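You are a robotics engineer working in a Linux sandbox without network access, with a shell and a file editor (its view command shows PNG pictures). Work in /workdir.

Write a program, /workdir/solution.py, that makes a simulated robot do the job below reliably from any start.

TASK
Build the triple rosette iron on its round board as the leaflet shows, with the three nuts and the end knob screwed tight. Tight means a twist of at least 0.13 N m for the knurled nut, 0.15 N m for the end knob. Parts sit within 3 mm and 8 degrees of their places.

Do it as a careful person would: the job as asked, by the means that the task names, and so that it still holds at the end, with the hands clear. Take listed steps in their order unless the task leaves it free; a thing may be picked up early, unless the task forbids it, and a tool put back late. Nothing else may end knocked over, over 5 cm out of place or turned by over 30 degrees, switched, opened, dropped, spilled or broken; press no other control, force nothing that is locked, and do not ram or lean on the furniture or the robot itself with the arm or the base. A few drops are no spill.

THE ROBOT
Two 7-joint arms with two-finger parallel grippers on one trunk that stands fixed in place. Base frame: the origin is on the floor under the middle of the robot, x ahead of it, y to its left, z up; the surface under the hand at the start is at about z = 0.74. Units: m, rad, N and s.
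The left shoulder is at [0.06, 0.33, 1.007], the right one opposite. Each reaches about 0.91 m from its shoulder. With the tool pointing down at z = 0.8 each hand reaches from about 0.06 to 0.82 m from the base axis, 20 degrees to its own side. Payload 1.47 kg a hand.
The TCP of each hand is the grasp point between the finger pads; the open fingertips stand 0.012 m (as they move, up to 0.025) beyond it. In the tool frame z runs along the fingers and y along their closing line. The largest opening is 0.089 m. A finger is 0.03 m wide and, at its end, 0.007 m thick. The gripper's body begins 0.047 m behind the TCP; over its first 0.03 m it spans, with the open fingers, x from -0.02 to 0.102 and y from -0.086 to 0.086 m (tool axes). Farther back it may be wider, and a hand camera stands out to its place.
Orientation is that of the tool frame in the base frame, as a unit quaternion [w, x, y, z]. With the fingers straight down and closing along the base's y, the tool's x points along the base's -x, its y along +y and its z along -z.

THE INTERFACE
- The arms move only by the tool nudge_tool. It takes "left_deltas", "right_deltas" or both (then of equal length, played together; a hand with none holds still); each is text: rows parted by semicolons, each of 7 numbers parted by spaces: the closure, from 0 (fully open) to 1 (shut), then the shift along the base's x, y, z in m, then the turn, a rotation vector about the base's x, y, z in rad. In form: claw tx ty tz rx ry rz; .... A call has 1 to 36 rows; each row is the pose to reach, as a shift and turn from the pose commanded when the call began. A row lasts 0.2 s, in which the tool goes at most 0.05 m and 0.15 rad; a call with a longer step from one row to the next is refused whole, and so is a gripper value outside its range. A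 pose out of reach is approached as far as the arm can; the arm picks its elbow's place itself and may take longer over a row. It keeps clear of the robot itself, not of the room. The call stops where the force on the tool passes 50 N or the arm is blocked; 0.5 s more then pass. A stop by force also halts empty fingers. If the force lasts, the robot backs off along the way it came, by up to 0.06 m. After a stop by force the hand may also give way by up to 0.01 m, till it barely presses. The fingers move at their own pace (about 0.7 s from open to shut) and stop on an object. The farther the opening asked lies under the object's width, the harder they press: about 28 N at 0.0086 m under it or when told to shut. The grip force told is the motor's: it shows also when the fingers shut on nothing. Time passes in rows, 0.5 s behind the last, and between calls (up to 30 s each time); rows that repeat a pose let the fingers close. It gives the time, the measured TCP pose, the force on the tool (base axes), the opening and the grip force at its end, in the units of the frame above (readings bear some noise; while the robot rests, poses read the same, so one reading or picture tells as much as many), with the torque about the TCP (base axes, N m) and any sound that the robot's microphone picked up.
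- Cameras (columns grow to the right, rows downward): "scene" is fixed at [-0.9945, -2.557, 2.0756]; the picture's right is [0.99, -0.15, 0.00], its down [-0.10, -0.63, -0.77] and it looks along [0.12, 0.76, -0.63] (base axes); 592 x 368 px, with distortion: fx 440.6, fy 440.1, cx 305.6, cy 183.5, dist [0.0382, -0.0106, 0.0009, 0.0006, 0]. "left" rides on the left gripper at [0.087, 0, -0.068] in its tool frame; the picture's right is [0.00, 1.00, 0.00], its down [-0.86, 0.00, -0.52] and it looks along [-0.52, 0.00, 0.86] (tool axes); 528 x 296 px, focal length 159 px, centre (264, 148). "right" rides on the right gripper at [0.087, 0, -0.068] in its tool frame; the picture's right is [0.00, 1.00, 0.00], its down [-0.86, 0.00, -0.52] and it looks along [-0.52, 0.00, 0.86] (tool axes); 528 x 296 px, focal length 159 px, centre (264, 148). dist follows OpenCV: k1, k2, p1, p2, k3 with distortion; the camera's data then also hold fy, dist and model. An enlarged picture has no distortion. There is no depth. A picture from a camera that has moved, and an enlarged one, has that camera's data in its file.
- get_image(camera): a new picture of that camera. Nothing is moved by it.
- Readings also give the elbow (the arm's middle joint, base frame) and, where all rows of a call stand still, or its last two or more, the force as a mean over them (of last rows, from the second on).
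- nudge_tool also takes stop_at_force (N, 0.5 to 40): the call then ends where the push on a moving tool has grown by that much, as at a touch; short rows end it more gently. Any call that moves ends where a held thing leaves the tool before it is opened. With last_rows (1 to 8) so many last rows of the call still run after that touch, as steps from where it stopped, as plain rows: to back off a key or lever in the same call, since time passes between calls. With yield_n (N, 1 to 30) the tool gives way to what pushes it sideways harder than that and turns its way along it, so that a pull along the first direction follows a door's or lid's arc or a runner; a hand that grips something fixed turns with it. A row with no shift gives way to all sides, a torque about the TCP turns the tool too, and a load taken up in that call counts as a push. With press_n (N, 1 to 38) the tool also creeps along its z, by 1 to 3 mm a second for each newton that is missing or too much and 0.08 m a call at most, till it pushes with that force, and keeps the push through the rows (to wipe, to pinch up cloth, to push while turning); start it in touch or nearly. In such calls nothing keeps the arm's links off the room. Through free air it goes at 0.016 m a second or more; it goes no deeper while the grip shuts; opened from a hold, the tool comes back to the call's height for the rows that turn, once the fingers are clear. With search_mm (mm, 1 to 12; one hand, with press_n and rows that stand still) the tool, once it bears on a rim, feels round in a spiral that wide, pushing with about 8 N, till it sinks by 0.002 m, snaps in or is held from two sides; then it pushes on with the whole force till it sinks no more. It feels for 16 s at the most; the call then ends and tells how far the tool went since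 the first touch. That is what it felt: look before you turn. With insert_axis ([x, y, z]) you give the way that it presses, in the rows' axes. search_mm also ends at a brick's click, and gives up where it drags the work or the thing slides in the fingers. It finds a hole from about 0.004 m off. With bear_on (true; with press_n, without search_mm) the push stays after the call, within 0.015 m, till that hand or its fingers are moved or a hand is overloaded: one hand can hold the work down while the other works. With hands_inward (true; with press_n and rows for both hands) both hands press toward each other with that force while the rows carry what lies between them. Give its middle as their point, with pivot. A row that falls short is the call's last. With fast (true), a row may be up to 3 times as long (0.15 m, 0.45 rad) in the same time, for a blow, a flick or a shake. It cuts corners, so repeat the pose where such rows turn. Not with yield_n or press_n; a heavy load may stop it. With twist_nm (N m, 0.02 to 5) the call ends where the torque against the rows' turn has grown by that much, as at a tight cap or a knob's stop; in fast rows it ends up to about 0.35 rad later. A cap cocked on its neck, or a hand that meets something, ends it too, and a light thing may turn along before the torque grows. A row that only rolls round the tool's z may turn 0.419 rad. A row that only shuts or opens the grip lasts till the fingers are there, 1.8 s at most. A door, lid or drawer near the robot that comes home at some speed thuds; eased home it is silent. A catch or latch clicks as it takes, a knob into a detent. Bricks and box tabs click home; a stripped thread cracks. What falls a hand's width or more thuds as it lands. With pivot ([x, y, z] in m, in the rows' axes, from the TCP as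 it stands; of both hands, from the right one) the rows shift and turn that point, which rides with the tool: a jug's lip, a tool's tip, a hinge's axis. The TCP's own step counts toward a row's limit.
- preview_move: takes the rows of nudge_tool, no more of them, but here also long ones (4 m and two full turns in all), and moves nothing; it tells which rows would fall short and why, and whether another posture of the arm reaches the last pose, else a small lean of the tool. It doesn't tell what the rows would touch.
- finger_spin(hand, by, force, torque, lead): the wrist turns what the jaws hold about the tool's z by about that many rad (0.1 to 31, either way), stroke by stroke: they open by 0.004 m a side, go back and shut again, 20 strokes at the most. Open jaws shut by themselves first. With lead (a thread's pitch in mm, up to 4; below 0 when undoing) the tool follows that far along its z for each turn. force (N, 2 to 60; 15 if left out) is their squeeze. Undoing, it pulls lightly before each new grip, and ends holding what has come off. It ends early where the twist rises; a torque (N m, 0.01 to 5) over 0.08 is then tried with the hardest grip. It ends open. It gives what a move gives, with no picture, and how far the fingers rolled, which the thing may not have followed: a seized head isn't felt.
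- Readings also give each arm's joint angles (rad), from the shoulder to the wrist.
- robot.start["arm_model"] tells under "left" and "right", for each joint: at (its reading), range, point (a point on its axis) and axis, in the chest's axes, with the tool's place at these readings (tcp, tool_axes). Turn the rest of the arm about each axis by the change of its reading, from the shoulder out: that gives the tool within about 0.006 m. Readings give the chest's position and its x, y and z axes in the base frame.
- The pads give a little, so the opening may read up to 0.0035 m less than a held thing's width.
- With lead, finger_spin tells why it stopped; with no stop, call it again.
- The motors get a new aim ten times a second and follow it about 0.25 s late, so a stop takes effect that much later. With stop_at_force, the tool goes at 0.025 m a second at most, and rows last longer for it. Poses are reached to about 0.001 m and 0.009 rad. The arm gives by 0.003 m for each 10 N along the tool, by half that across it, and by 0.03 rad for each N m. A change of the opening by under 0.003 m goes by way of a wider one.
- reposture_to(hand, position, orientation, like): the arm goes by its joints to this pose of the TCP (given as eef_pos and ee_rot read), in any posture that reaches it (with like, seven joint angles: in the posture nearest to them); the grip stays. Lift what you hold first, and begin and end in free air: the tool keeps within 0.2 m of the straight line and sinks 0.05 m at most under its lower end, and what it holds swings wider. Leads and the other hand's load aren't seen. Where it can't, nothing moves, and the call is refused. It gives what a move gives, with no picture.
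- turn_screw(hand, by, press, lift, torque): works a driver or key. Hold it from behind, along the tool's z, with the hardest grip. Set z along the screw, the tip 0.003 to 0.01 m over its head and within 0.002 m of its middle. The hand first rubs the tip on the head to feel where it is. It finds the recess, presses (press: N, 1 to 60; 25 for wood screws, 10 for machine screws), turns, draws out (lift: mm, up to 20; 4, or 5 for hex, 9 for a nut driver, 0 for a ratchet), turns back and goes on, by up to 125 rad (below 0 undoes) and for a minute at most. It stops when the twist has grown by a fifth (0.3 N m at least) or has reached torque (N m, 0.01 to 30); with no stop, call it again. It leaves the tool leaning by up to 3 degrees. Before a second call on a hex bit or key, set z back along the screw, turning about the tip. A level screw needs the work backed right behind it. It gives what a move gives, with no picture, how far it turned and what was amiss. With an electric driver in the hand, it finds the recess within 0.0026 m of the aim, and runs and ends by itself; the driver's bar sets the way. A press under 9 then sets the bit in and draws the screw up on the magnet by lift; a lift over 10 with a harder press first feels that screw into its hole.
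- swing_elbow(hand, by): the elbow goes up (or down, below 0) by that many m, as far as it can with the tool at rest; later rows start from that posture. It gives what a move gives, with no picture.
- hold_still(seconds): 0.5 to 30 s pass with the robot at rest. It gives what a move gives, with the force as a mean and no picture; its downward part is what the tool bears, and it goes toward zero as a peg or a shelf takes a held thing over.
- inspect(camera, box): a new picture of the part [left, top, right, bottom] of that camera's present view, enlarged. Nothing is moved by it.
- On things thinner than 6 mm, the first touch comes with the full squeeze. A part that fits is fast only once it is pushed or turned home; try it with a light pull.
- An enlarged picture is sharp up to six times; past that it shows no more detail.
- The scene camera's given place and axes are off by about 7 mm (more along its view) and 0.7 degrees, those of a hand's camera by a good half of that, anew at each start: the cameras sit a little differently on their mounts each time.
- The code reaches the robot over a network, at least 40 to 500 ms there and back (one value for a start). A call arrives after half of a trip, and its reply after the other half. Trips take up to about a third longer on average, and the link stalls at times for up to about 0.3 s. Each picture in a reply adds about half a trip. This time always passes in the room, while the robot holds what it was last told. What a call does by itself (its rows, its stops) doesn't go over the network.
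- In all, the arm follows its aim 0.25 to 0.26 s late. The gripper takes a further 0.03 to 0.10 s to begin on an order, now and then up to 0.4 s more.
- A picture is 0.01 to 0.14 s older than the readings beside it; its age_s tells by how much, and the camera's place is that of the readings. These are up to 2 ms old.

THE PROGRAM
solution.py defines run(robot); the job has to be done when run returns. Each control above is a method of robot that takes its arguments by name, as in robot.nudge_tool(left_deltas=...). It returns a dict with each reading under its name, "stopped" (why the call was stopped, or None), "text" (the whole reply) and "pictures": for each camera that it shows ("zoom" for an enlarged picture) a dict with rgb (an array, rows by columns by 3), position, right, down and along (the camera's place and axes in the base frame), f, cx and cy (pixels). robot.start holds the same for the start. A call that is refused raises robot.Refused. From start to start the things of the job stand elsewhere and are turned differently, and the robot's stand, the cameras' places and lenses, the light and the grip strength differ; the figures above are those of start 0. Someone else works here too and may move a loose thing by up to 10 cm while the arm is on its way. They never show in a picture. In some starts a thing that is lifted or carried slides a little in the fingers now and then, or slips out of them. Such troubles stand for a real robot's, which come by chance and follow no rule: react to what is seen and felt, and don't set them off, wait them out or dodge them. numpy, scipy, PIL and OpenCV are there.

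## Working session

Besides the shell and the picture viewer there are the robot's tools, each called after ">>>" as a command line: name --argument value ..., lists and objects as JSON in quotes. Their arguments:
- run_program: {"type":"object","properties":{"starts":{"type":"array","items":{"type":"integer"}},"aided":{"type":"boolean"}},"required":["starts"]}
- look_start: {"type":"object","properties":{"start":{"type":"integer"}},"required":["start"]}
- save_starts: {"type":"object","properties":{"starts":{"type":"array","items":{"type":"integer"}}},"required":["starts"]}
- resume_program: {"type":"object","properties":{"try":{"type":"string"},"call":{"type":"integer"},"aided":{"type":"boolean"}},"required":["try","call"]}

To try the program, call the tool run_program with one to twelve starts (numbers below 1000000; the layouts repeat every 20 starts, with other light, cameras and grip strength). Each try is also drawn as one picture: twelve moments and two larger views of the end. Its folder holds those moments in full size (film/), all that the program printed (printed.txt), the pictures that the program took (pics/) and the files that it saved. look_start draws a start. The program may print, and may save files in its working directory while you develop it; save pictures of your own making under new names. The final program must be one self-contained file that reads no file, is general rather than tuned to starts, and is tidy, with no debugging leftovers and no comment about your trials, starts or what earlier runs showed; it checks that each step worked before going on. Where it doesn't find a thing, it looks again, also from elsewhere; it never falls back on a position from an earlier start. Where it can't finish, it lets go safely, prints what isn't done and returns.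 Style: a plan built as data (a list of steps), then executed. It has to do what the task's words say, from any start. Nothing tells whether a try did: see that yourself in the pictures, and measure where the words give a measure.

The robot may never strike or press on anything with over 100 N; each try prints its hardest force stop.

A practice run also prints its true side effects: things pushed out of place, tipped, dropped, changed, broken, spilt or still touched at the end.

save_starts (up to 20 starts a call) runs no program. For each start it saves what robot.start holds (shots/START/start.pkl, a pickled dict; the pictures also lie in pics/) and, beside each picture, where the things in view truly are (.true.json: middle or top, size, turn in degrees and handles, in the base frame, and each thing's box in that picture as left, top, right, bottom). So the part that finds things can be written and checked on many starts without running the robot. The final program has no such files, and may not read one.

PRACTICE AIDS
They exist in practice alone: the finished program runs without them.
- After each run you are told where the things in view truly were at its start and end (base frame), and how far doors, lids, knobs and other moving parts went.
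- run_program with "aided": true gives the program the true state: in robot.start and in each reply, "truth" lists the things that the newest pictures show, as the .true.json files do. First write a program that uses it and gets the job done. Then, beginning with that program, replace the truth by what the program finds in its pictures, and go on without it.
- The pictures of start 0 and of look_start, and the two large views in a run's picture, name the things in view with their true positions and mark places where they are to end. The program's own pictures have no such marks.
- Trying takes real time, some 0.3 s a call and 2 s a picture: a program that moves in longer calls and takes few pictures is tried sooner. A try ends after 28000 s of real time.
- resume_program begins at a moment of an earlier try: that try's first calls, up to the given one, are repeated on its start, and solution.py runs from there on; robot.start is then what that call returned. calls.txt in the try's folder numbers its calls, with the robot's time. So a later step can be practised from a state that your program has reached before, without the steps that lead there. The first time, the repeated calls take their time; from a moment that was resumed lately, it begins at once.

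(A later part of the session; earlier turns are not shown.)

```bash
cd /workdir && ls -la . dev dev/src runs && wc -l dev/src/*.py
```

```text
.:
total 44
drwxr-xr-x  7 agent agent  4096 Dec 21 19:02 .
drwxr-xr-x 22 root  root   4096 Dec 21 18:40 ..
drwxr-xr-x  3 agent agent  4096 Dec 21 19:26 dev
drwxr-xr-x  2 agent agent  4096 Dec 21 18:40 pics
drwxr-xr-x 11 agent agent  4096 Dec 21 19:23 runs
drwxr-xr-x 22 agent agent  4096 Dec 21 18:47 shots
-rw-r--r--  1 agent agent 12249 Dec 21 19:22 solution.py
drwxr-xr-x  3 agent agent  4096 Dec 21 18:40 start0

dev:
total 14728
drwxr-xr-x 3 agent agent    4096 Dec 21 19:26 .
drwxr-xr-x 7 agent agent    4096 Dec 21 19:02 ..
-rw-r--r-- 1 agent agent    4192 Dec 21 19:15 base.py
-rw-r--r-- 1 agent agent     360 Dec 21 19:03 cal4.npy
-rw-r--r-- 1 agent agent    4182 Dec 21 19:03 fit0.py
-rw-r--r-- 1 agent agent    2226 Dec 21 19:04 fit1.py
-rw-r--r-- 1 agent agent    2332 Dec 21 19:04 fit2.py
-rw-r--r-- 1 agent agent    2090 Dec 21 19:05 fit3.py
-rw-r--r-- 1 agent agent    3046 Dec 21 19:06 fit4.py
-rw-r--r-- 1 agent agent    1016 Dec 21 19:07 fit5.py
-rw-r--r-- 1 agent agent 3499005 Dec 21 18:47 m0.png
-rw-r--r-- 1 agent agent 3419851 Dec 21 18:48 m1.png
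-rw-r--r-- 1 agent agent 3508467 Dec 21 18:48 m2.png
-rw-r--r-- 1 agent agent 3475676 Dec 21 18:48 m3.png
-rw-r--r-- 1 agent agent     910 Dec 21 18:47 mont.py
-rw-r--r-- 1 agent agent     464 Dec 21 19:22 rec.py
drwxr-xr-x 2 agent agent    4096 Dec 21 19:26 src
-rw-r--r-- 1 agent agent 1095822 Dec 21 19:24 t.png
-rw-r--r-- 1 agent agent     828 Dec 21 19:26 test_detect.py
-rw-r--r-- 1 agent agent     545 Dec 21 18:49 tile.py
-rw-r--r-- 1 agent agent    1940 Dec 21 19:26 util.py

dev/src:
total 44
drwxr-xr-x 2 agent agent 4096 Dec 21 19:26 .
drwxr-xr-x 3 agent agent 4096 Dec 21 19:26 ..
-rw-r--r-- 1 agent agent 2082 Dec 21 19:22 10_head.py
-rw-r--r-- 1 agent agent 5995 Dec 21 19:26 20_parts.py
-rw-r--r-- 1 agent agent 3268 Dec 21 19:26 30_view.py
-rw-r--r-- 1 agent agent 9974 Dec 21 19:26 35_track.py
-rw-r--r-- 1 agent agent 5807 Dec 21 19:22 50_hand.py

runs:
total 44
drwxr-xr-x 11 agent agent 4096 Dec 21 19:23 .
drwxr-xr-x  7 agent agent 4096 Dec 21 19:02 ..
drwxr-xr-x  3 agent agent 4096 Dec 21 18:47 002_start1
drwxr-xr-x  4 agent agent 4096 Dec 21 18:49 003_start4
drwxr-xr-x  4 agent agent 4096 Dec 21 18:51 004_start4
drwxr-xr-x  4 agent agent 4096 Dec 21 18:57 005_start4
drwxr-xr-x  4 agent agent 4096 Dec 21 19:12 006_start4
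drwxr-xr-x  4 agent agent 4096 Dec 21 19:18 007_start4
drwxr-xr-x  4 agent agent 4096 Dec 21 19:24 008_start1
drwxr-xr-x  4 agent agent 4096 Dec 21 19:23 008_start10
drwxr-xr-x  4 agent agent 4096 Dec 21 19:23 008_start2
   84 dev/src/10_head.py
  124 dev/src/20_parts.py
   68 dev/src/30_view.py
  181 dev/src/35_track.py
  125 dev/src/50_hand.py
  582 total
```

```bash
cd /workdir && cat dev/src/10_head.py dev/src/20_parts.py dev/src/30_view.py
```

```text
"""Assemble the triple rosette iron on its round board.

The hand cameras find the parts and are calibrated on the board's outlines. Each
part is measured before it is gripped, in the fingers, and after it is set down.
Lengths are in m, angles in rad; a pose is a 4 x 4 matrix in the base frame.
"""
import itertools

import cv2
import numpy as np
from scipy import ndimage
from scipy.spatial.transform import Rotation

MM = 0.001
TURN = 2 * np.pi


class Trouble(Exception):
    """A step did not work; it may be tried again."""


# ------------------------------------------------------------------ poses

def make_pose(position=(0, 0, 0), rotvec=(0, 0, 0)):
    pose = np.eye(4)
    pose[:3, :3] = Rotation.from_rotvec(rotvec).as_matrix()
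    pose[:3, 3] = position
    return pose


def upright(x=0.0, y=0.0, z=0.0, yaw=0.0):
    return make_pose((x, y, z), (0, 0, yaw))


def tool_pose(position, yaw, lean=0.0):
    """The fingers point down, leaning toward the camera's side by `lean`."""
    return upright(*position, yaw) @ make_pose(rotvec=(0, np.pi + lean, 0))


def shifted(pose, x=0.0, y=0.0, z=0.0):
    return upright(x, y, z) @ pose


def turned(pose, angle):
    """The pose turned about the vertical through its own origin."""
    return upright(*pose[:3, 3], angle) @ upright(*-pose[:3, 3]) @ pose


def inverse(pose):
    return np.linalg.inv(pose)


def apply(pose, points):
    return np.asarray(points) @ pose[:3, :3].T + pose[:3, 3]


def rotvec_between(start, end):
    return Rotation.from_matrix(end[:3, :3] @ start[:3, :3].T).as_rotvec()


def yaw_of(pose):
    return np.arctan2(-pose[0, 1], pose[1, 1])


def tilt_of(pose):
    return np.arccos(min(1.0, abs(pose[2, 2])))


def wrap(angle, period=TURN):
    return (angle + period / 2) % period - period / 2


def apart(a, b):
    """The level distance between two poses."""
    return np.linalg.norm(a[:2, 3] - b[:2, 3])


def unit(vectors):
    return vectors / (np.linalg.norm(vectors, axis=-1, keepdims=True) + 1e-12)


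def direction(angle):
    return np.stack([np.cos(angle), np.sin(angle)], -1)


# ------------------------------------------------------------------ the parts

BOARD_TOP = 0.021
BOARD_RADIUS = 0.1
SEAT_RADIUS = 0.0542
RIM_HEIGHT = 0.0168
HUB_HEIGHT = 0.023
STUD_HEIGHT = 0.038
ARM_THICKNESS = 0.003
COLLAR_HEIGHT = 0.040
STEM_HEIGHT = 0.144

# An edge is known by the channel (red, green, blue, whiteness) that falls from its inside to its outside.
RED_FALLS, RED_RISES, GREEN_RISES = (1, 0, 0, 0), (-1, 0, 0, 0), (0, -1, 0, 0)
WHITE_FALLS, ANY_CHANGE = (0, 0, 0, 1), (0, 0, 0, 0)


def arc(radius, start=0.0, end=TURN, centre=(0, 0)):
    count = max(12, int(abs(end - start) * radius / (2 * MM)))
    return np.array(centre) + radius * direction(np.linspace(start, end, count + 1))


def stroke(start, end):
    return np.linspace(start, end, int(np.linalg.norm(np.subtract(end, start)) / (2 * MM)) + 2)


def all_round(curves, count, phase=0.0):
    return [curve @ upright(yaw=phase + k * TURN / count)[:2, :2].T for k in range(count) for curve in curves]


def petals(count, offset, radius):
    """The wall and the spokes of a mould made of round petals."""
    half = np.pi / count
    notch = (offset * np.cos(half) + np.sqrt(radius ** 2 - (offset * np.sin(half)) ** 2)) * direction(half)
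    span = 0.88 * np.arctan2(notch[1], notch[0] - offset)
    return (all_round([arc(radius, -span, span, (offset, 0))], count, np.pi / 6),
            all_round([stroke(0.008 * direction(half), 0.92 * notch)], count, np.pi / 6))


def heart():
    """The wall and the spokes of the heart; its point lies toward -x."""
    lobe = arc(0.01493, -0.9, 2.295, (0.0075, 0.0129))
    half = [lobe, stroke(lobe[-1], (-0.0285, 0.0006))]
    spoke = stroke(0.0078 * direction(2.295), 0.018 * direction(2.295))
    return half + [curve[::-1] * (1, -1) for curve in half], [spoke, spoke * (1, -1), stroke((0.008, 0), (0.014, 0))]


def edges(curves, height, look, ridge=0.0):
    """Rows of point, tangent, look and ridge half-width; the inside lies to a curve's left."""
    rows = []
    for curve in curves:
        if curve.shape[1] == 2:
            curve = np.column_stack([curve, np.full(len(curve), height)])
        for start, end in zip(curve, curve[1:]):
            rows.append([*(start + end) / 2, *unit(end - start), *look, ridge])
    return np.array(rows).reshape(-1, 11)


def edges_at(rows, pose):
    return np.column_stack([apply(pose, rows[:, :3]), rows[:, 3:6] @ pose[:3, :3].T, rows[:, 6:]])


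class Shape:
    """A kind of part, standing on z = 0 with its axis along z.

    `body` lists the cylinders (radius, top) that it fills, `profile` the circles
    (radius, height) whose hull is its silhouette, `period` the turn after which it
    looks the same (0 if it is round). The fingertips hold it at the height `hold`,
    where it is `width` wide.
    """

    def __init__(self, name, rows, body, period=0.0, hold=0.0, width=0.0, profile=(), silhouette=ANY_CHANGE):
        self.name, self.rows, self.body, self.period = name, np.vstack(rows), body, period
        self.hold, self.width, self.profile, self.silhouette = hold, width, profile, silhouette
        self.radius = max(radius for radius, _ in body)
        self.height = max(top for _, top in body)

    def edges(self, view, pose):
        """The edges to be expected in this view."""
        if not self.profile:
            return self.rows
        rings = np.vstack([edges([arc(radius)], height, ANY_CHANGE)[:, :3] for radius, height in self.profile])
        hull = cv2.convexHull(view.project(apply(pose, rings)).astype(np.float32), clockwise=True, returnPoints=False)
        corners = rings[hull.ravel()]
        sides = [stroke(start, end) for start, end in zip(corners, np.roll(corners, -1, 0))]
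        return np.vstack([self.rows, edges(sides, 0, self.silhouette)])

    def box(self, pose, margin=0.0):
        """Points that bound the part as it stands, for framing a picture."""
        rim = (self.radius + margin) * direction(np.arange(8) * TURN / 8)
        return apply(pose, [(x, y, z) for x, y in rim for z in (0, self.rows[:, 2].max())])


def mould(name, curves, period):
    wall, spokes = curves
    shape = Shape(name, [edges(wall + spokes, RIM_HEIGHT, WHITE_FALLS, 0.0008)],
                  [(0.03, RIM_HEIGHT), (0.0064, HUB_HEIGHT), (0.003, STUD_HEIGHT)], period, hold=0.0255, width=0.006)
    shape.wall = wall
    return shape


HEART = mould("heart mould", heart(), TURN)
FLOWER = mould("flower mould", petals(6, 0.018, 0.01), TURN / 6)
CLOVER = mould("clover mould", petals(4, 0.01555, 0.0124), TURN / 4)
MOULDS = [HEART, FLOWER, CLOVER]
SEATS = [upright(yaw=k * TURN / 3) @ upright(SEAT_RADIUS, 0, BOARD_TOP) for k in range(3)]
MARKS = [edges_at(edges(shape.wall, 0, RED_RISES), seat) for shape, seat in zip(MOULDS, SEATS)]
BOARD_EDGE = edges([arc(BOARD_RADIUS - 0.0005)], BOARD_TOP, RED_FALLS)[::2]
BOARD = Shape("board", MARKS, [(BOARD_RADIUS, 0.029)], TURN)

ARM_SIDES = [stroke((0.014, -0.008), (0.058, -0.008)), stroke((0.062, -0.004), (0.062, 0.004)),
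             stroke((0.058, 0.008), (0.014, 0.008))]
STEM = Shape("stem", [edges(all_round(ARM_SIDES, 3), ARM_THICKNESS, WHITE_FALLS)],
             [(0.063, 0.01), (0.008, STEM_HEIGHT)], TURN / 3, hold=0.11, width=0.008)
NUT = Shape("nut", [edges([arc(0.0111), arc(0.0042)], 0.0147, ANY_CHANGE)],
            [(0.0115, 0.015)], hold=0.006, width=0.0225, profile=[(0.0112, 0.0052), (0.0112, 0.0145)])
GUARD = Shape("heat guard", [edges([arc(0.0098), arc(0.0058)], 0.014, ANY_CHANGE)],
              [(0.024, 0.003), (0.01, 0.014)], hold=0.005, width=0.02, profile=[(0.0238, 0.0005), (0.0238, 0.0022)])
GRIP = Shape("wooden grip", [edges([arc(0.0115), arc(0.0058)], 0.08, ANY_CHANGE)], [(0.014, 0.08)],
             hold=0.03, width=0.0275, profile=[(0.0115, 0), (0.0138, 0.04), (0.0115, 0.08)])
KNOB = Shape("end knob", [edges([arc(0.0095)], 0.021, ANY_CHANGE)[:1]], [(0.014, 0.021)], hold=0.004, width=0.027,
             profile=[(0.0134, 0), (0.0134, 0.0158), (0.0095, 0.0208)], silhouette=GREEN_RISES)


# ------------------------------------------------------------------ the gripper

FULL_OPENING = 0.0889
PICTURE_SIZE = np.array([528, 296])
NOMINAL_MOUNT = make_pose((0.087, 0, -0.068), (0, -0.5434, 0)) @ upright(yaw=np.pi / 2)


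def fingertip(opening):
    """How far the fingertips stand beyond the TCP; the fingers swing on links."""
    return np.sqrt(0.055 ** 2 - (0.009 - opening / 2) ** 2) - 0.03


def finger_boxes(opening):
    """Boxes (x, y and z ranges in the tool frame) around fingers, links and palm."""
    half, tip = opening / 2, fingertip(opening)
    boxes = [((-0.028, 0.028), (-0.054, 0.054), (-0.09, -0.042))]
    for side in (-1, 1):
        boxes += [((-0.016, 0.016), (side * half, side * (half + 0.008)), (tip - 0.02, tip)),
                  ((-0.017, 0.017), (side * half, side * (half + 0.015)), (tip - 0.06, tip - 0.019)),
                  ((-0.017, 0.017), (side * half, side * (half + 0.026)), (-0.05, tip - 0.039)),
                  ((-0.01, 0.01), (side * 0.03, side * (0.056 + 0.7 * half)), (-0.08, tip - 0.058))]
    return boxes


# ------------------------------------------------------------------ pictures

class View:
    """A hand camera's picture. Its place follows from the tool's pose and the camera's mount."""

    def __init__(self, picture, hand):
        self.hand, self.tool, self.opening = hand, hand.pose.copy(), hand.opening
        self.rgb = np.asarray(picture["rgb"])
        self.focal, self.centre = picture["f"], np.array([picture["cx"], picture["cy"]])
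        smooth = cv2.GaussianBlur(self.rgb.astype(np.float32), (0, 0), 0.7)
        self.channels = np.dstack([smooth, 1.5 * smooth.min(2) - 0.5 * smooth.max(2)])
        red, green, blue = smooth.transpose(2, 0, 1)
        self.bare = (green > 1.07 * red + 1) & (green > 1.03 * blue) & (blue > 0.45 * green)
        self.unhidden = np.ones(self.rgb.shape[:2], np.float32)
        for box in finger_boxes(self.opening):
            corners = self.project(apply(self.tool, list(itertools.product(*box))))
            cv2.fillConvexPoly(self.unhidden, cv2.convexHull(corners.clip(-9999, 9999).astype(np.int32)), 0)
        self.unhidden = cv2.erode(self.unhidden, np.ones((9, 9)), borderValue=0)

    @property
    def camera(self):
        return self.tool @ self.hand.mount

    def project(self, points):
        local = apply(inverse(self.camera), points)
        return self.centre + self.focal * local[..., :2] / np.maximum(local[..., 2:], 0.005)

    def point_at(self, pixel, height):
        """Where the ray through a pixel meets the level plane at that height."""
        ray = self.camera[:3, :3] @ np.append((np.asarray(pixel) - self.centre) / self.focal, 1)
        return self.camera[:3, 3] + ray * (height - self.camera[2, 3]) / ray[2]

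    def pixels_per_metre(self, point):
        return self.focal / max(apply(inverse(self.camera), point)[2], 0.02)

    @staticmethod
    def sample(image, pixels, border=cv2.BORDER_REPLICATE):
        return cv2.remap(image, (pixels - 0.5).astype(np.float32), None, cv2.INTER_LINEAR, borderMode=border)

    def shows(self, pixels):
        """Whether a grid of pixels lies in the picture and clear of the fingers."""
        return self.sample(self.unhidden, pixels, cv2.BORDER_CONSTANT) > 0.99
```

```bash
cd /workdir && cat dev/src/35_track.py dev/src/50_hand.py dev/rec.py dev/util.py dev/test_detect.py
```

```text
# ------------------------------------------------------------------ measuring by edges

ON_TABLE = np.array([4 * MM, 4 * MM, 0, 0, 0, 0.12])
PROBES = np.random.default_rng(0).uniform(-1, 1, (4000, 6))


def edge_profiles(view, rows, reach):
    """For the visible edge points: rows, pixels, normals, offsets along the normals and the edge strength there."""
    rows = rows[view.shows(view.project(rows[None, :, :3]))[0]]
    if len(rows) < 12:
        raise Trouble("the part is out of sight")
    points, tangents, looks = rows[:, :3], rows[:, 3:6], rows[:, 6:10]
    pixels = view.project(points)
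    normals = unit(view.project(points + 0.1 * MM * tangents) - pixels)[:, ::-1] * (-1, 1)
    beside = view.project(points + rows[:, 10:] * np.cross(tangents, (0, 0, 1))) - pixels
    half = np.abs((beside * normals).sum(1))[:, None]
    offsets = np.arange(-round(2 * reach), round(2 * reach) + 1) / 2

    def across(shift):
        return pixels[:, None] + normals[:, None] * (offsets + shift)[..., None]

    def fall(shift):
        return view.sample(view.channels, across(shift - 1)) - view.sample(view.channels, across(shift + 1))

    outer = fall(half)
    strength = (outer * looks[:, None]).sum(2).clip(0)
    if half.any():
        inner = (-fall(-half) * looks[:, None]).sum(2).clip(0)
        strength = np.where(half > 0, np.sqrt(strength * inner), strength)
    strength = np.where(looks.any(1)[:, None], strength, np.linalg.norm(outer[..., :3], axis=2) / 1.5)
    brightness = view.sample(view.channels, across(0 * half))[..., 1].mean(1, keepdims=True)
    return rows, pixels, normals, offsets, view.shows(across(half)) * strength / (brightness + 30)


def match_edges(view, rows, reach):
    """The edge nearest to each expected point: points, pixels found, normals, and weights from 0 to 1."""
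    rows, pixels, normals, offsets, strength = edge_profiles(view, rows, reach + 0.5)
    before, peak, after = strength[:, :-2], strength[:, 1:-1], strength[:, 2:]
    merit = peak * (peak >= before) * (peak > after) * np.exp(-0.5 * (offsets[1:-1] / reach) ** 2)
    best = np.arange(len(rows)), merit.argmax(1)
    between = 0.5 * (before - after)[best] / np.minimum((before - 2 * peak + after)[best], -1e-9)
    found = offsets[1:-1][best[1]] + 0.5 * between.clip(-1, 1)
    weights = np.clip((peak[best] * (merit[best] > 0) - 0.025) / 0.06, 0, 1)
    return rows[:, :3], pixels + normals * found[:, None], normals, weights


def jacobian(function, values):
    middle = function(values)
    return middle, np.column_stack([(function(values + 1e-6 * step) - middle) / 1e-6 for step in np.eye(len(values))])


def solve(misfit, values, spread, weights, tolerance, rounds=3):
    """Robust least squares; the values are expected within `spread` of zero."""
    for _ in range(rounds):
        errors, slopes = jacobian(misfit, values)
        weighted = slopes.T * weights / (1 + (errors / tolerance) ** 2)
        prior = 1 / np.maximum(spread, 1e-7) ** 2
        values = values - np.linalg.solve(weighted @ slopes + np.diag(prior), weighted @ errors + prior * values)
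    return values


def track(view, shape, guess, spread, frame=None, firmness=1.0):
    """Fit a shape to the picture's edges; gives its pose and the share of its edges that were found.

    It may lie off the guess by `spread`: shifts along and turns about the axes of `frame`.
    """
    frame = upright(*guess[:3, 3]) if frame is None else frame
    spread = np.array(spread) * (1, 1, 1, 1, 1, shape.period > 0)
    inside = inverse(frame) @ guess
    scale = view.pixels_per_metre(guess[:3, 3])
    tolerance = max(1.0, 0.35 * MM * scale)

    def posed(change):
        return frame @ make_pose(change[:3], change[3:]) @ inside

    def expected(change):
        return edges_at(shape.edges(view, posed(change)), posed(change))

    def misfit_of(change, points, pixels, normals):
        own = apply(inverse(posed(change)), points)
        return lambda other: ((view.project(apply(posed(other), own)) - pixels) * normals).sum(1)

    change = np.zeros(6)
    span = scale * (np.linalg.norm(spread[:3]) + np.linalg.norm(spread[3:]) * np.linalg.norm(shape.rows[:, :2], axis=1).max())
    for share in (1, 0.5, 0.25, 0.12):
        rows, pixels, normals, offsets, strength = edge_profiles(view, expected(change), min(70, share * span + 2))
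        strength = ndimage.gaussian_filter1d(strength ** 2 / (strength ** 2 + 0.01), max(1, share * span / 6), axis=1)
        slopes = jacobian(misfit_of(change, rows[:, :3], pixels, normals), change)[1]
        trials = np.vstack([np.zeros(6), PROBES * spread * share])
        index = np.rint(2 * (trials @ slopes.T - offsets[0])).astype(int).clip(0, len(offsets) - 1)
        change = change + trials[strength[np.arange(len(rows)), index].sum(1).argmax()]
    for reach in (3, 2, 1.5, 1.5):
        points, pixels, normals, weights = match_edges(view, expected(change), reach * tolerance)
        misfit = misfit_of(change, points, pixels, normals)
        change = solve(misfit, change, spread / firmness, weights / tolerance ** 2, reach * tolerance / 2)
    return posed(change), float(np.mean(weights * (np.abs(misfit(change)) < 1.2 * tolerance)))


# ------------------------------------------------------------------ finding

def from_above(view, image, height, pitch):
    """The picture as it lies on a level plane: the values, which of them are seen, and the grid's corner."""
    corners = np.array([view.point_at(PICTURE_SIZE * share, height)[:2] for share in itertools.product((0, 1), repeat=2)])
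    low, high = (np.clip(bound, view.camera[:2, 3] - 0.5, view.camera[:2, 3] + 0.5) for bound in (corners.min(0), corners.max(0)))
    x, y = np.meshgrid(*(np.arange(a - 0.04, b + 0.04, pitch) for a, b in zip(low, high)))
    pixels = view.project(np.dstack([x, y, np.full_like(x, height)]))
    return view.sample(image, pixels), view.shows(pixels), low - 0.04


def by_pattern(view, shape, table):
    """Likely poses of a part whose edges lie in one plane."""
    height, ridge = shape.rows[0, 2], shape.rows[0, 10]
    pitch = MM if ridge else 2 * MM
    level, seen, corner = from_above(view, view.channels, table + height, pitch)
    image = np.log(np.maximum(level @ np.abs(shape.rows[0, 6:10]), 0) + 30).astype(np.float32) * np.sign(shape.rows[0, 6:10].sum())
    if ridge:
        layers = [np.tanh(8 * (cv2.GaussianBlur(image, (0, 0), 0.8) - cv2.GaussianBlur(image, (0, 0), 2.5)))]
    else:
        slopes = np.gradient(cv2.GaussianBlur(image, (0, 0), 1))[::-1]
        layers = [slope / (np.hypot(*slopes) + 0.04) for slope in slopes]
    layers = [(layer * seen).astype(np.float32) for layer in layers]
    size = np.linalg.norm(shape.rows[:, :2], axis=1).max()
    half = int(size / pitch) + 2
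    best, best_yaw = np.full(seen.shape, -1.0), np.zeros(seen.shape)
    for yaw in np.arange(0, shape.period, 2.4 * pitch / size):
        rows = edges_at(shape.rows, upright(yaw=yaw))
        columns, lines = np.rint(rows[:, :2] / pitch + half).astype(int).T
        score = 0
        for layer, weights in zip(layers, [1.0] if ridge else [-rows[:, 4], rows[:, 3]]):
            pattern = np.zeros((2 * half + 1, 2 * half + 1), np.float32)
            np.add.at(pattern, (lines, columns), weights / len(rows))
            score = score + cv2.filter2D(layer, -1, pattern, borderType=cv2.BORDER_CONSTANT)
        best_yaw[score > best], best = yaw, np.maximum(score, best)
    peaks = np.argwhere((best == ndimage.maximum_filter(best, half)) & (best > 0.3))
    peaks = sorted(map(tuple, peaks), key=lambda peak: -best[peak])[:3]
    return [upright(*(corner + pitch * np.array(peak[::-1])), table, best_yaw[peak]) for peak in peaks]


def by_colour(view, shape, table):
    """Likely poses of a round part: patches of its colour and about its size."""
    red, green, blue, _ = view.channels.transpose(2, 0, 1)
    if shape is KNOB:
        mask = (green < 0.62 * np.median(green[view.bare] if view.bare.any() else green)) & (green < 1.2 * red + 4)
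    else:
        mask = (red - blue > 0.3 * (green + 15)) & (red > 0.85 * green)
    labels, count = ndimage.label(ndimage.binary_fill_holes(mask & (view.unhidden > 0)))
    poses = []
    for label in np.flatnonzero(np.bincount(labels.ravel())[1:] > 25) + 1:
        patch = labels == label
        middle = np.mean([height for _, height in shape.profile])
        pose = upright(*view.point_at(np.argwhere(patch).mean(0)[::-1] + 0.5, table + middle)[:2], table)
        area = cv2.contourArea(cv2.convexHull(view.project(apply(pose, shape.edges(view, pose)[:, :3])).astype(np.float32)))
        redness, yellowness = (np.median(a[patch & mask] / (b[patch & mask] + 5)) for a, b in ((red, green), (green, blue)))
        fitting = {NUT: redness < 1.45, GUARD: redness < 1.6, GRIP: 1.35 < redness < 2.6 and yellowness > 1.1, KNOB: True}
        if fitting[shape] and 0.5 < patch.sum() / area < 1.45:
            poses.append(pose)
    return poses


def bare_share(view, shape, pose):
    """How much of a ring around the part is bare table."""
    ring = edges([arc(shape.radius + 0.009)], 0, ANY_CHANGE)[:, :3]
    pixels = view.project(apply(pose, ring))[None]
    bare = view.sample(view.bare.astype(np.float32), pixels)[view.shows(pixels)]
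    return bare.sum() / max(len(bare), len(ring) / 2)


def sightings(view, shape, table):
    """Parts of this shape that stand on the table in the view, as (quality, pose)."""
    found = []
    for guess in (by_colour if shape.profile else by_pattern)(view, shape, table):
        try:
            pose, quality = track(view, shape, guess, ON_TABLE * (1, 1, 0, 0, 0, 0.03 / shape.radius))
        except Trouble:
            continue
        shown = view.shows(view.project(apply(pose, shape.edges(view, pose)[None, :, :3]))).mean()
        if shown > 0.6 and quality > 0.4 and bare_share(view, shape, pose) > 0.35:
            found.append((quality * shown, pose))
    return sorted(found, key=lambda item: -item[0])


# ------------------------------------------------------------------ the hands

class Hand:
    """One arm with its gripper and camera."""

    def __init__(self, robot, side):
        self.robot, self.side = robot, side
        self.mount = NOMINAL_MOUNT.copy()
        self.closure = 0.0
        self.read(robot.start)
        model = robot.start["arm_model"][side]
        joints = np.array(model["point"])
        self.shoulder = joints[1] + robot.start["chest position"]
        self.outward = np.sign(self.shoulder[1])
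        self.arm_length = np.linalg.norm(joints[3] - joints[1]) + np.linalg.norm(joints[4] - joints[3])
        wrist = np.array(model["tcp"]) - joints[5]
        self.hand_length = wrist @ model["tool_axes"][2]
        self.wrist_offset = np.sqrt(wrist @ wrist - self.hand_length ** 2)
        self.roll_sign = -np.sign(np.dot(model["axis"][6], model["tool_axes"][2]))

    def read(self, reply):
        w, x, y, z = reply[self.side + "_ee_rot"]
        self.pose = make_pose(reply[self.side + "_eef_pos"], Rotation.from_quat([x, y, z, w]).as_rotvec())
        self.opening = reply[self.side + "_width"]
        self.joints = reply[self.side + "_joint angles"]
        self.force = np.array(reply.get(self.side + "_mean force", reply[self.side + "_ft_force"]))
        self.reply = reply
        return reply

    # -- what the arm can reach

    def azimuth(self, pose):
        x, y = pose[:2, 3] - self.shoulder[:2]
        return np.arctan2(y, x)

    def wrist(self, pose):
        axis = pose[:3, 2]
        back = pose[:3, 3] - self.hand_length * axis
        away = back - self.shoulder
        return back - self.wrist_offset * unit(away - (away @ axis) * axis)

    def spare_reach(self, pose):
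        return self.arm_length - np.linalg.norm(self.wrist(pose) - self.shoulder)

    def reaches(self, pose, spare_roll=0.7):
        """The wrist's roll ends about where the camera stands toward the shoulder."""
        return self.spare_reach(pose) > 0.012 and abs(wrap(yaw_of(pose) - self.azimuth(pose))) > spare_roll

    def drawn_in(self, pose):
        """The pose, moved toward the shoulder as far as the arm needs."""
        for _ in range(40):
            if self.spare_reach(pose) > 0.008:
                break
            pose = shifted(pose, *-0.006 * direction(self.azimuth(pose)))
        return pose

    def yaw_change(self, goal):
        """The turn to the goal's yaw, the way round that the wrist allows."""
        roll = self.joints[6] - self.roll_sign * wrap(self.azimuth(goal) - self.azimuth(self.pose))
        return self.roll_sign * (wrap(roll + self.roll_sign * (yaw_of(goal) - yaw_of(self.pose))) - roll)

    # -- moving

    def send(self, rows, **options):
        """Play rows of (shift, turn) or (shift, turn, closure)."""
        text = "; ".join(" ".join(f"{value:.5f}" for value in (*(row[2:] or [self.closure]), *row[0], *row[1]))
                         for row in rows)
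        return self.read(self.robot.nudge_tool(**{self.side + "_deltas": text}, **options))

    @staticmethod
    def line(start, goal, turn=None, step=0.04):
        """Poses along a straight line, each a row's step from the last."""
        if turn is None:
            turn = wrap(yaw_of(goal) - yaw_of(start))
        shift, rest = goal[:3, 3] - start[:3, 3], rotvec_between(turned(start, turn), goal)
        rest = upright(yaw=-turn)[:3, :3] @ rest
        count = int(max(np.linalg.norm(shift) / step, np.hypot(turn, np.linalg.norm(rest)) / 0.135)) + 1
        poses = []
        for share in np.arange(1, count + 1) / count:
            pose = upright(yaw=turn * share) @ make_pose(rotvec=rest * share) @ start
            pose[:3, 3] = start[:3, 3] + shift * share
            poses.append(pose)
        return poses

    def follow(self, path, rest=3, **options):
        """Go through the poses and rest at the last; tells whether a force stopped the hand."""
        path, aim = list(path) + [path[-1]] * rest, self.pose
        while path:
            count = 1
            while count < min(36, len(path)) and np.linalg.norm(rotvec_between(aim, path[count])) < 2.9:
                count += 1
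            reply = self.send([(pose[:3, 3] - aim[:3, 3], rotvec_between(aim, pose)) for pose in path[:count]],
                              **options)
            if reply["stopped"]:
                return True
            aim, path = path[count - 1], path[count:]
            if "out of reach" in reply["text"] and np.abs(self.pose - aim).max() > 0.01:
                raise Trouble(f"the {self.side} hand falls short")
        return False

    def move(self, goal, **options):
        if self.follow(self.line(self.pose, goal), **options):
            raise Trouble(f"the {self.side} hand was stopped on its way")

    def set_opening(self, opening, rest=2):
        self.closure = float(np.clip(1 - opening / FULL_OPENING, 0, 1))
        self.send([(np.zeros(3), np.zeros(3))] * (1 + rest))

    def wait(self, seconds=0.5):
        self.read(self.robot.hold_still(seconds=seconds))

    # -- looking

    def look(self, points):
        """An enlarged picture that holds these points."""
        whole = self.robot.start["pictures"][self.side]
        local = apply(inverse(self.pose @ self.mount), points)
        pixels = np.array([whole["cx"], whole["cy"]]) + whole["f"] * local[:, :2] / np.maximum(local[:, 2:], 0.02)
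        low, high = pixels.min(0).clip(0, PICTURE_SIZE), pixels.max(0).clip(0, PICTURE_SIZE)
        size = PICTURE_SIZE * np.clip(((high - low) / PICTURE_SIZE).max(), 1 / 6, 1)
        corner = np.clip((low + high - size) / 2, 0, PICTURE_SIZE - size)
        box = [int(round(value)) for value in (*corner, *(corner + size))]
        return View(self.robot.inspect(camera=self.side, box=box)["pictures"]["zoom"], self)


# ---- dev recorder
import pickle as _pickle
_VIEWS = []
_view_init = View.__init__
def _recording_init(self, picture, hand):
    _view_init(self, picture, hand)
    self.index = len(_VIEWS)
    _VIEWS.append(0)
    with open('views.pkl', 'ab') as f:
        _pickle.dump(dict(picture={k: picture[k] for k in ('rgb', 'f', 'cx', 'cy')}, side=hand.side, pose=hand.pose, opening=hand.opening, mount=hand.mount, t=hand.reply['t']), f)
View.__init__ = _recording_init
import sys,pickle,types,json,glob,os
sys.path.insert(0,'/workdir/dev')
import numpy as np
np.set_printoptions(suppress=True,linewidth=170,precision=3)
S=types.ModuleType('S'); exec(compile(''.join(open(f).read() for f in sorted(glob.glob('/workdir/dev/src/*.py'))),'src','exec'),S.__dict__)
globals().update({k:v for k,v in S.__dict__.items() if not k.startswith('__')})
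def mkview(d,mount=None):
    h=types.SimpleNamespace(pose=d['pose'],opening=d['opening'],mount=d['mount'] if mount is None else mount,side=d['side']); v=View(d['picture'],h); v.t=d.get('t'); return v
def records(run):
    out=[]
    with open(f'{run}/views.pkl','rb') as f:
        while True:
            try: out.append(pickle.load(f))
            except EOFError: return out
def views(run): return [mkview(d) for d in records(run)]
def truth(start):
    T={}
    for c in('scene','right','left'):
        for t in json.load(open(f'/workdir/shots/{start%20}/pics/000_{c}.true.json'))['things']: T[(t['name'],tuple(t['centre']))]=t
    return list(T.values())
NAMES={'rosette board':BOARD,'heart batter mould':HEART,'flower batter mould':FLOWER,'clover batter mould':CLOVER,'three-armed stem':STEM,'knurled nut':NUT,'heat guard':GUARD,'wooden grip':GRIP,'end knob':KNOB}
def draw(v,items,text='',k=1):
    im=cv2.resize(v.rgb[...,::-1],None,fx=k,fy=k,interpolation=cv2.INTER_CUBIC).copy()
    for shape,pose in items:
        px=v.project(apply(pose,shape.edges(v,pose)[:,:3])); ok=v.shows(px[None])[0]
        for p,o in zip(px,ok): cv2.circle(im,(int(p[0]*k*16-8),int(p[1]*k*16-8)),14,(0,0,255) if o else (255,0,0),-1,cv2.LINE_AA,4)
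    cv2.putText(im,text,(3,14),0,.45,(0,255,255),1); return im
def tile(ims,cols=3,out='/workdir/dev/t.png',k=1):
    ims=[cv2.resize(i,None,fx=k,fy=k,interpolation=cv2.INTER_AREA) for i in ims]
    while len(ims)%cols: ims.append(ims[0]*0)
    cv2.imwrite(out,np.vstack([np.hstack(ims[i:i+cols]) for i in range(0,len(ims),cols)]))
from util import *
import time
for run in sys.argv[1:]:
    st=int(run.split('start')[1].strip('/')); V=views(run)[2:14]; T=truth(st); t0=time.time(); print('start',st)
    for name,shape in NAMES.items():
        tr=[np.array(t['centre'][:2]) for t in T if t['name']==name]
        F=[(q,p,i) for i,v in enumerate(V) for q,p in sightings(v,shape,0.74)]
        good=[[round(q,2) for q,p,i in F if np.linalg.norm(p[:2,3]-c)<0.025] for c in tr]
        bad=[(round(q,2),i+2,p[:2,3].round(2).tolist()) for q,p,i in F if min(np.linalg.norm(p[:2,3]-c) for c in tr)>=0.025]
        if '-v' in os.environ.get('V','') or bad or any(not g or max(g)<0.7 for g in good): print('  ',shape.name,[[float(x) for x in g] for g in good],'BAD' if bad else '',[(float(a),b,c) for a,b,c in bad] or '')
    print('   time',round(time.time()-t0,1))
```

```bash
cd /workdir && tail -40 solution.py && ls runs/008_start1 runs/008_start1/* | head -50 && cat runs/008_start1/printed.txt | head -30; cat shots/4/pics/000_right.true.json | head -c 2500
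```

```text
    def look(self, points):
        """An enlarged picture that holds these points."""
        whole = self.robot.start["pictures"][self.side]
        local = apply(inverse(self.pose @ self.mount), points)
        pixels = np.array([whole["cx"], whole["cy"]]) + whole["f"] * local[:, :2] / np.maximum(local[:, 2:], 0.02)
        low, high = pixels.min(0).clip(0, PICTURE_SIZE), pixels.max(0).clip(0, PICTURE_SIZE)
        size = PICTURE_SIZE * np.clip(((high - low) / PICTURE_SIZE).max(), 1 / 6, 1)
        corner = np.clip((low + high - size) / 2, 0, PICTURE_SIZE - size)
        box = [int(round(value)) for value in (*corner, *(corner + size))]
        return View(self.robot.inspect(camera=self.side, box=box)["pictures"]["zoom"], self)


# ---- dev recorder
import pickle as _pickle
_VIEWS = []
_view_init = View.__init__
def _recording_init(self, picture, hand):
    _view_init(self, picture, hand)
    self.index = len(_VIEWS)
    _VIEWS.append(0)
    with open('views.pkl', 'ab') as f:
        _pickle.dump(dict(picture={k: picture[k] for k in ('rgb', 'f', 'cx', 'cy')}, side=hand.side, pose=hand.pose, opening=hand.opening, mount=hand.mount, t=hand.reply['t']), f)
View.__init__ = _recording_init

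def run(robot):
    hands = [Hand(robot, s) for s in ('left', 'right')]
    for h in hands: View(robot.start['pictures'][h.side], h)
    def go(h, goal):
        h.follow([h.drawn_in(p) for p in h.line(h.pose, goal, h.yaw_change(goal))])
    def park(h): go(h, tool_pose((0.28, 0.48 * h.outward, 1.1), 1.57 * h.outward))
    for h in hands: h.move(shifted(h.pose, z=1.1 - h.pose[2, 3]))
    park(hands[1])
    for h, ys in zip(hands, ((0.05, 0.22, 0.40), (-0.12, -0.30, -0.48))):
        for y in ys:
            g = tool_pose((0.52, y + 0.05 * h.outward, 1.07), 1.57 * h.outward, 0.35)
            go(h, g)
            for x0, x1 in ((0.16, 0.6), (0.52, 0.98)):
                v = h.look([(x, y + d, 0.74) for x in (x0, x1) for d in (-0.12, 0.12)])
        print(np.round(h.joints, 2), np.round(h.pose - g, 3)[:3, 3], v.focal)
        park(h)
runs/008_start1/calls.txt
runs/008_start1/film.png
runs/008_start1/printed.txt
runs/008_start1/solution.py
runs/008_start1/views.pkl

runs/008_start1:
calls.txt
film
film.png
pics
printed.txt
solution.py
views.pkl

runs/008_start1/film:
00_0s.png
01_9s.png
02_9s.png
03_17s.png
04_17s.png
05_25s.png
06_25s.png
07_32s.png
08_32s.png
09_39s.png
10_39s.png
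11_43s.png

runs/008_start1/pics:
000_left.json
000_left.png
000_right.json
000_right.png
000_scene.json
000_scene.png
008_zoom.json
008_zoom.png
009_zoom.json
009_zoom.png
011_zoom.json
011_zoom.png
012_zoom.json
012_zoom.png
015_zoom.json
015_zoom.png
016_zoom.json
016_zoom.png
020_zoom.json
020_zoom.png
[-0.11  0.09 -0.33  1.65  0.35  1.56 -2.04] [ 0.    -0.001  0.001] 456.0
[-0.36  0.22 -0.23  1.47  0.34  1.65 -2.17] [-0.001  0.002  0.002] 456.0
{"time_s": 0.0, "things": [{"name": "rosette board", "centre": [0.545, 0.104, 0.754], "size": [0.2, 0.2, 0.029], "yaw": -97.0, "tilt": 0, "foot_top_z": [0.74, 0.769], "box": [319, 101, 418, 182]}, {"name": "heart batter mould", "centre": [0.7, 0.344, 0.759], "size": [0.057, 0.053, 0.038], "yaw": -38.0, "tilt": 0, "foot_top_z": [0.74, 0.778], "box": [420, 187, 448, 204]}, {"name": "flower batter mould", "centre": [0.435, 0.32, 0.759], "size": [0.055, 0.053, 0.038], "yaw": 28.0, "tilt": 0, "foot_top_z": [0.74, 0.778], "box": [474, 81, 522, 112]}, {"name": "clover batter mould", "centre": [0.56, 0.307, 0.759], "size": [0.058, 0.058, 0.038], "yaw": 104.0, "tilt": 0, "foot_top_z": [0.74, 0.778], "box": [433, 139, 468, 164]}, {"name": "three-armed stem", "centre": [0.623, -0.091, 0.812], "size": [0.115, 0.1, 0.144], "yaw": 24.0, "tilt": 0, "foot_top_z": [0.74, 0.884], "box": [251, 159, 296, 224]}, {"name": "heat guard", "centre": [0.414, -0.35, 0.747], "size": [0.048, 0.048, 0.014], "yaw": -26.0, "tilt": 0, "foot_top_z": [0.74, 0.754], "box": [129, 70, 157, 97]}, {"name": "wooden grip", "centre": [0.392, -0.038, 0.78], "size": [0.028, 0.027, 0.08], "yaw": -107.0, "tilt": 0, "foot_top_z": [0.74, 0.82], "box": [305, 63, 335, 87]}, {"name": "knurled nut", "centre": [0.336, 0.053, 0.747], "size": [0.023, 0.022, 0.015], "yaw": -107.0, "tilt":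 0, "foot_top_z": [0.74, 0.755], "box": [368, 23, 387, 41]}, {"name": "knurled nut", "centre": [0.363, 0.132, 0.747], "size": [0.023, 0.022, 0.015], "yaw": 119.0, "tilt": 0, "foot_top_z": [0.74, 0.755], "box": [409, 44, 429, 61]}, {"name": "knurled nut", "centre": [0.452, -0.065, 0.747], "size": [0.023, 0.022, 0.015], "yaw": 51.0, "tilt": 0, "foot_top_z": [0.74, 0.755], "box": [288, 99, 301, 112]}, {"name": "end knob", "centre": [0.481, -0.29, 0.75], "size": [0.028, 0.027, 0.021], "yaw": -166.0, "tilt": 0, "foot_top_z": [0.74, 0.761], "box": [175, 111, 192, 127]}, {"name": "piston rod", "centre": [0.505, -0.358, 0.798], "size": [0.029, 0.029, 0.115], "yaw": 90.0, "tilt": 0, "foot_top_z": [0.74, 0.855], "box": [112, 122, 164, 160]}, {"name": "pump spring", "centre": [0.585, -0.36, 0.762], "size": [0.028, 0.027, 0.045], "yaw": 90.0, "tilt": 0, "foot_top_z": [0.74, 0.785], "box": [151, 154, 173, 174]}, {"name": "pump lid", "centre": [0.485, -0.48, 0.751], "size": [0.144, 0.094, 0.022], "yaw": -90.0, "tilt": 0, "foot_top_z": [0.74, 0.762], "box": [44, 98, 135, 141]}, {"name": "rosette iron leaflet", "centre": [0.832, -0.002, 0.873], 
```

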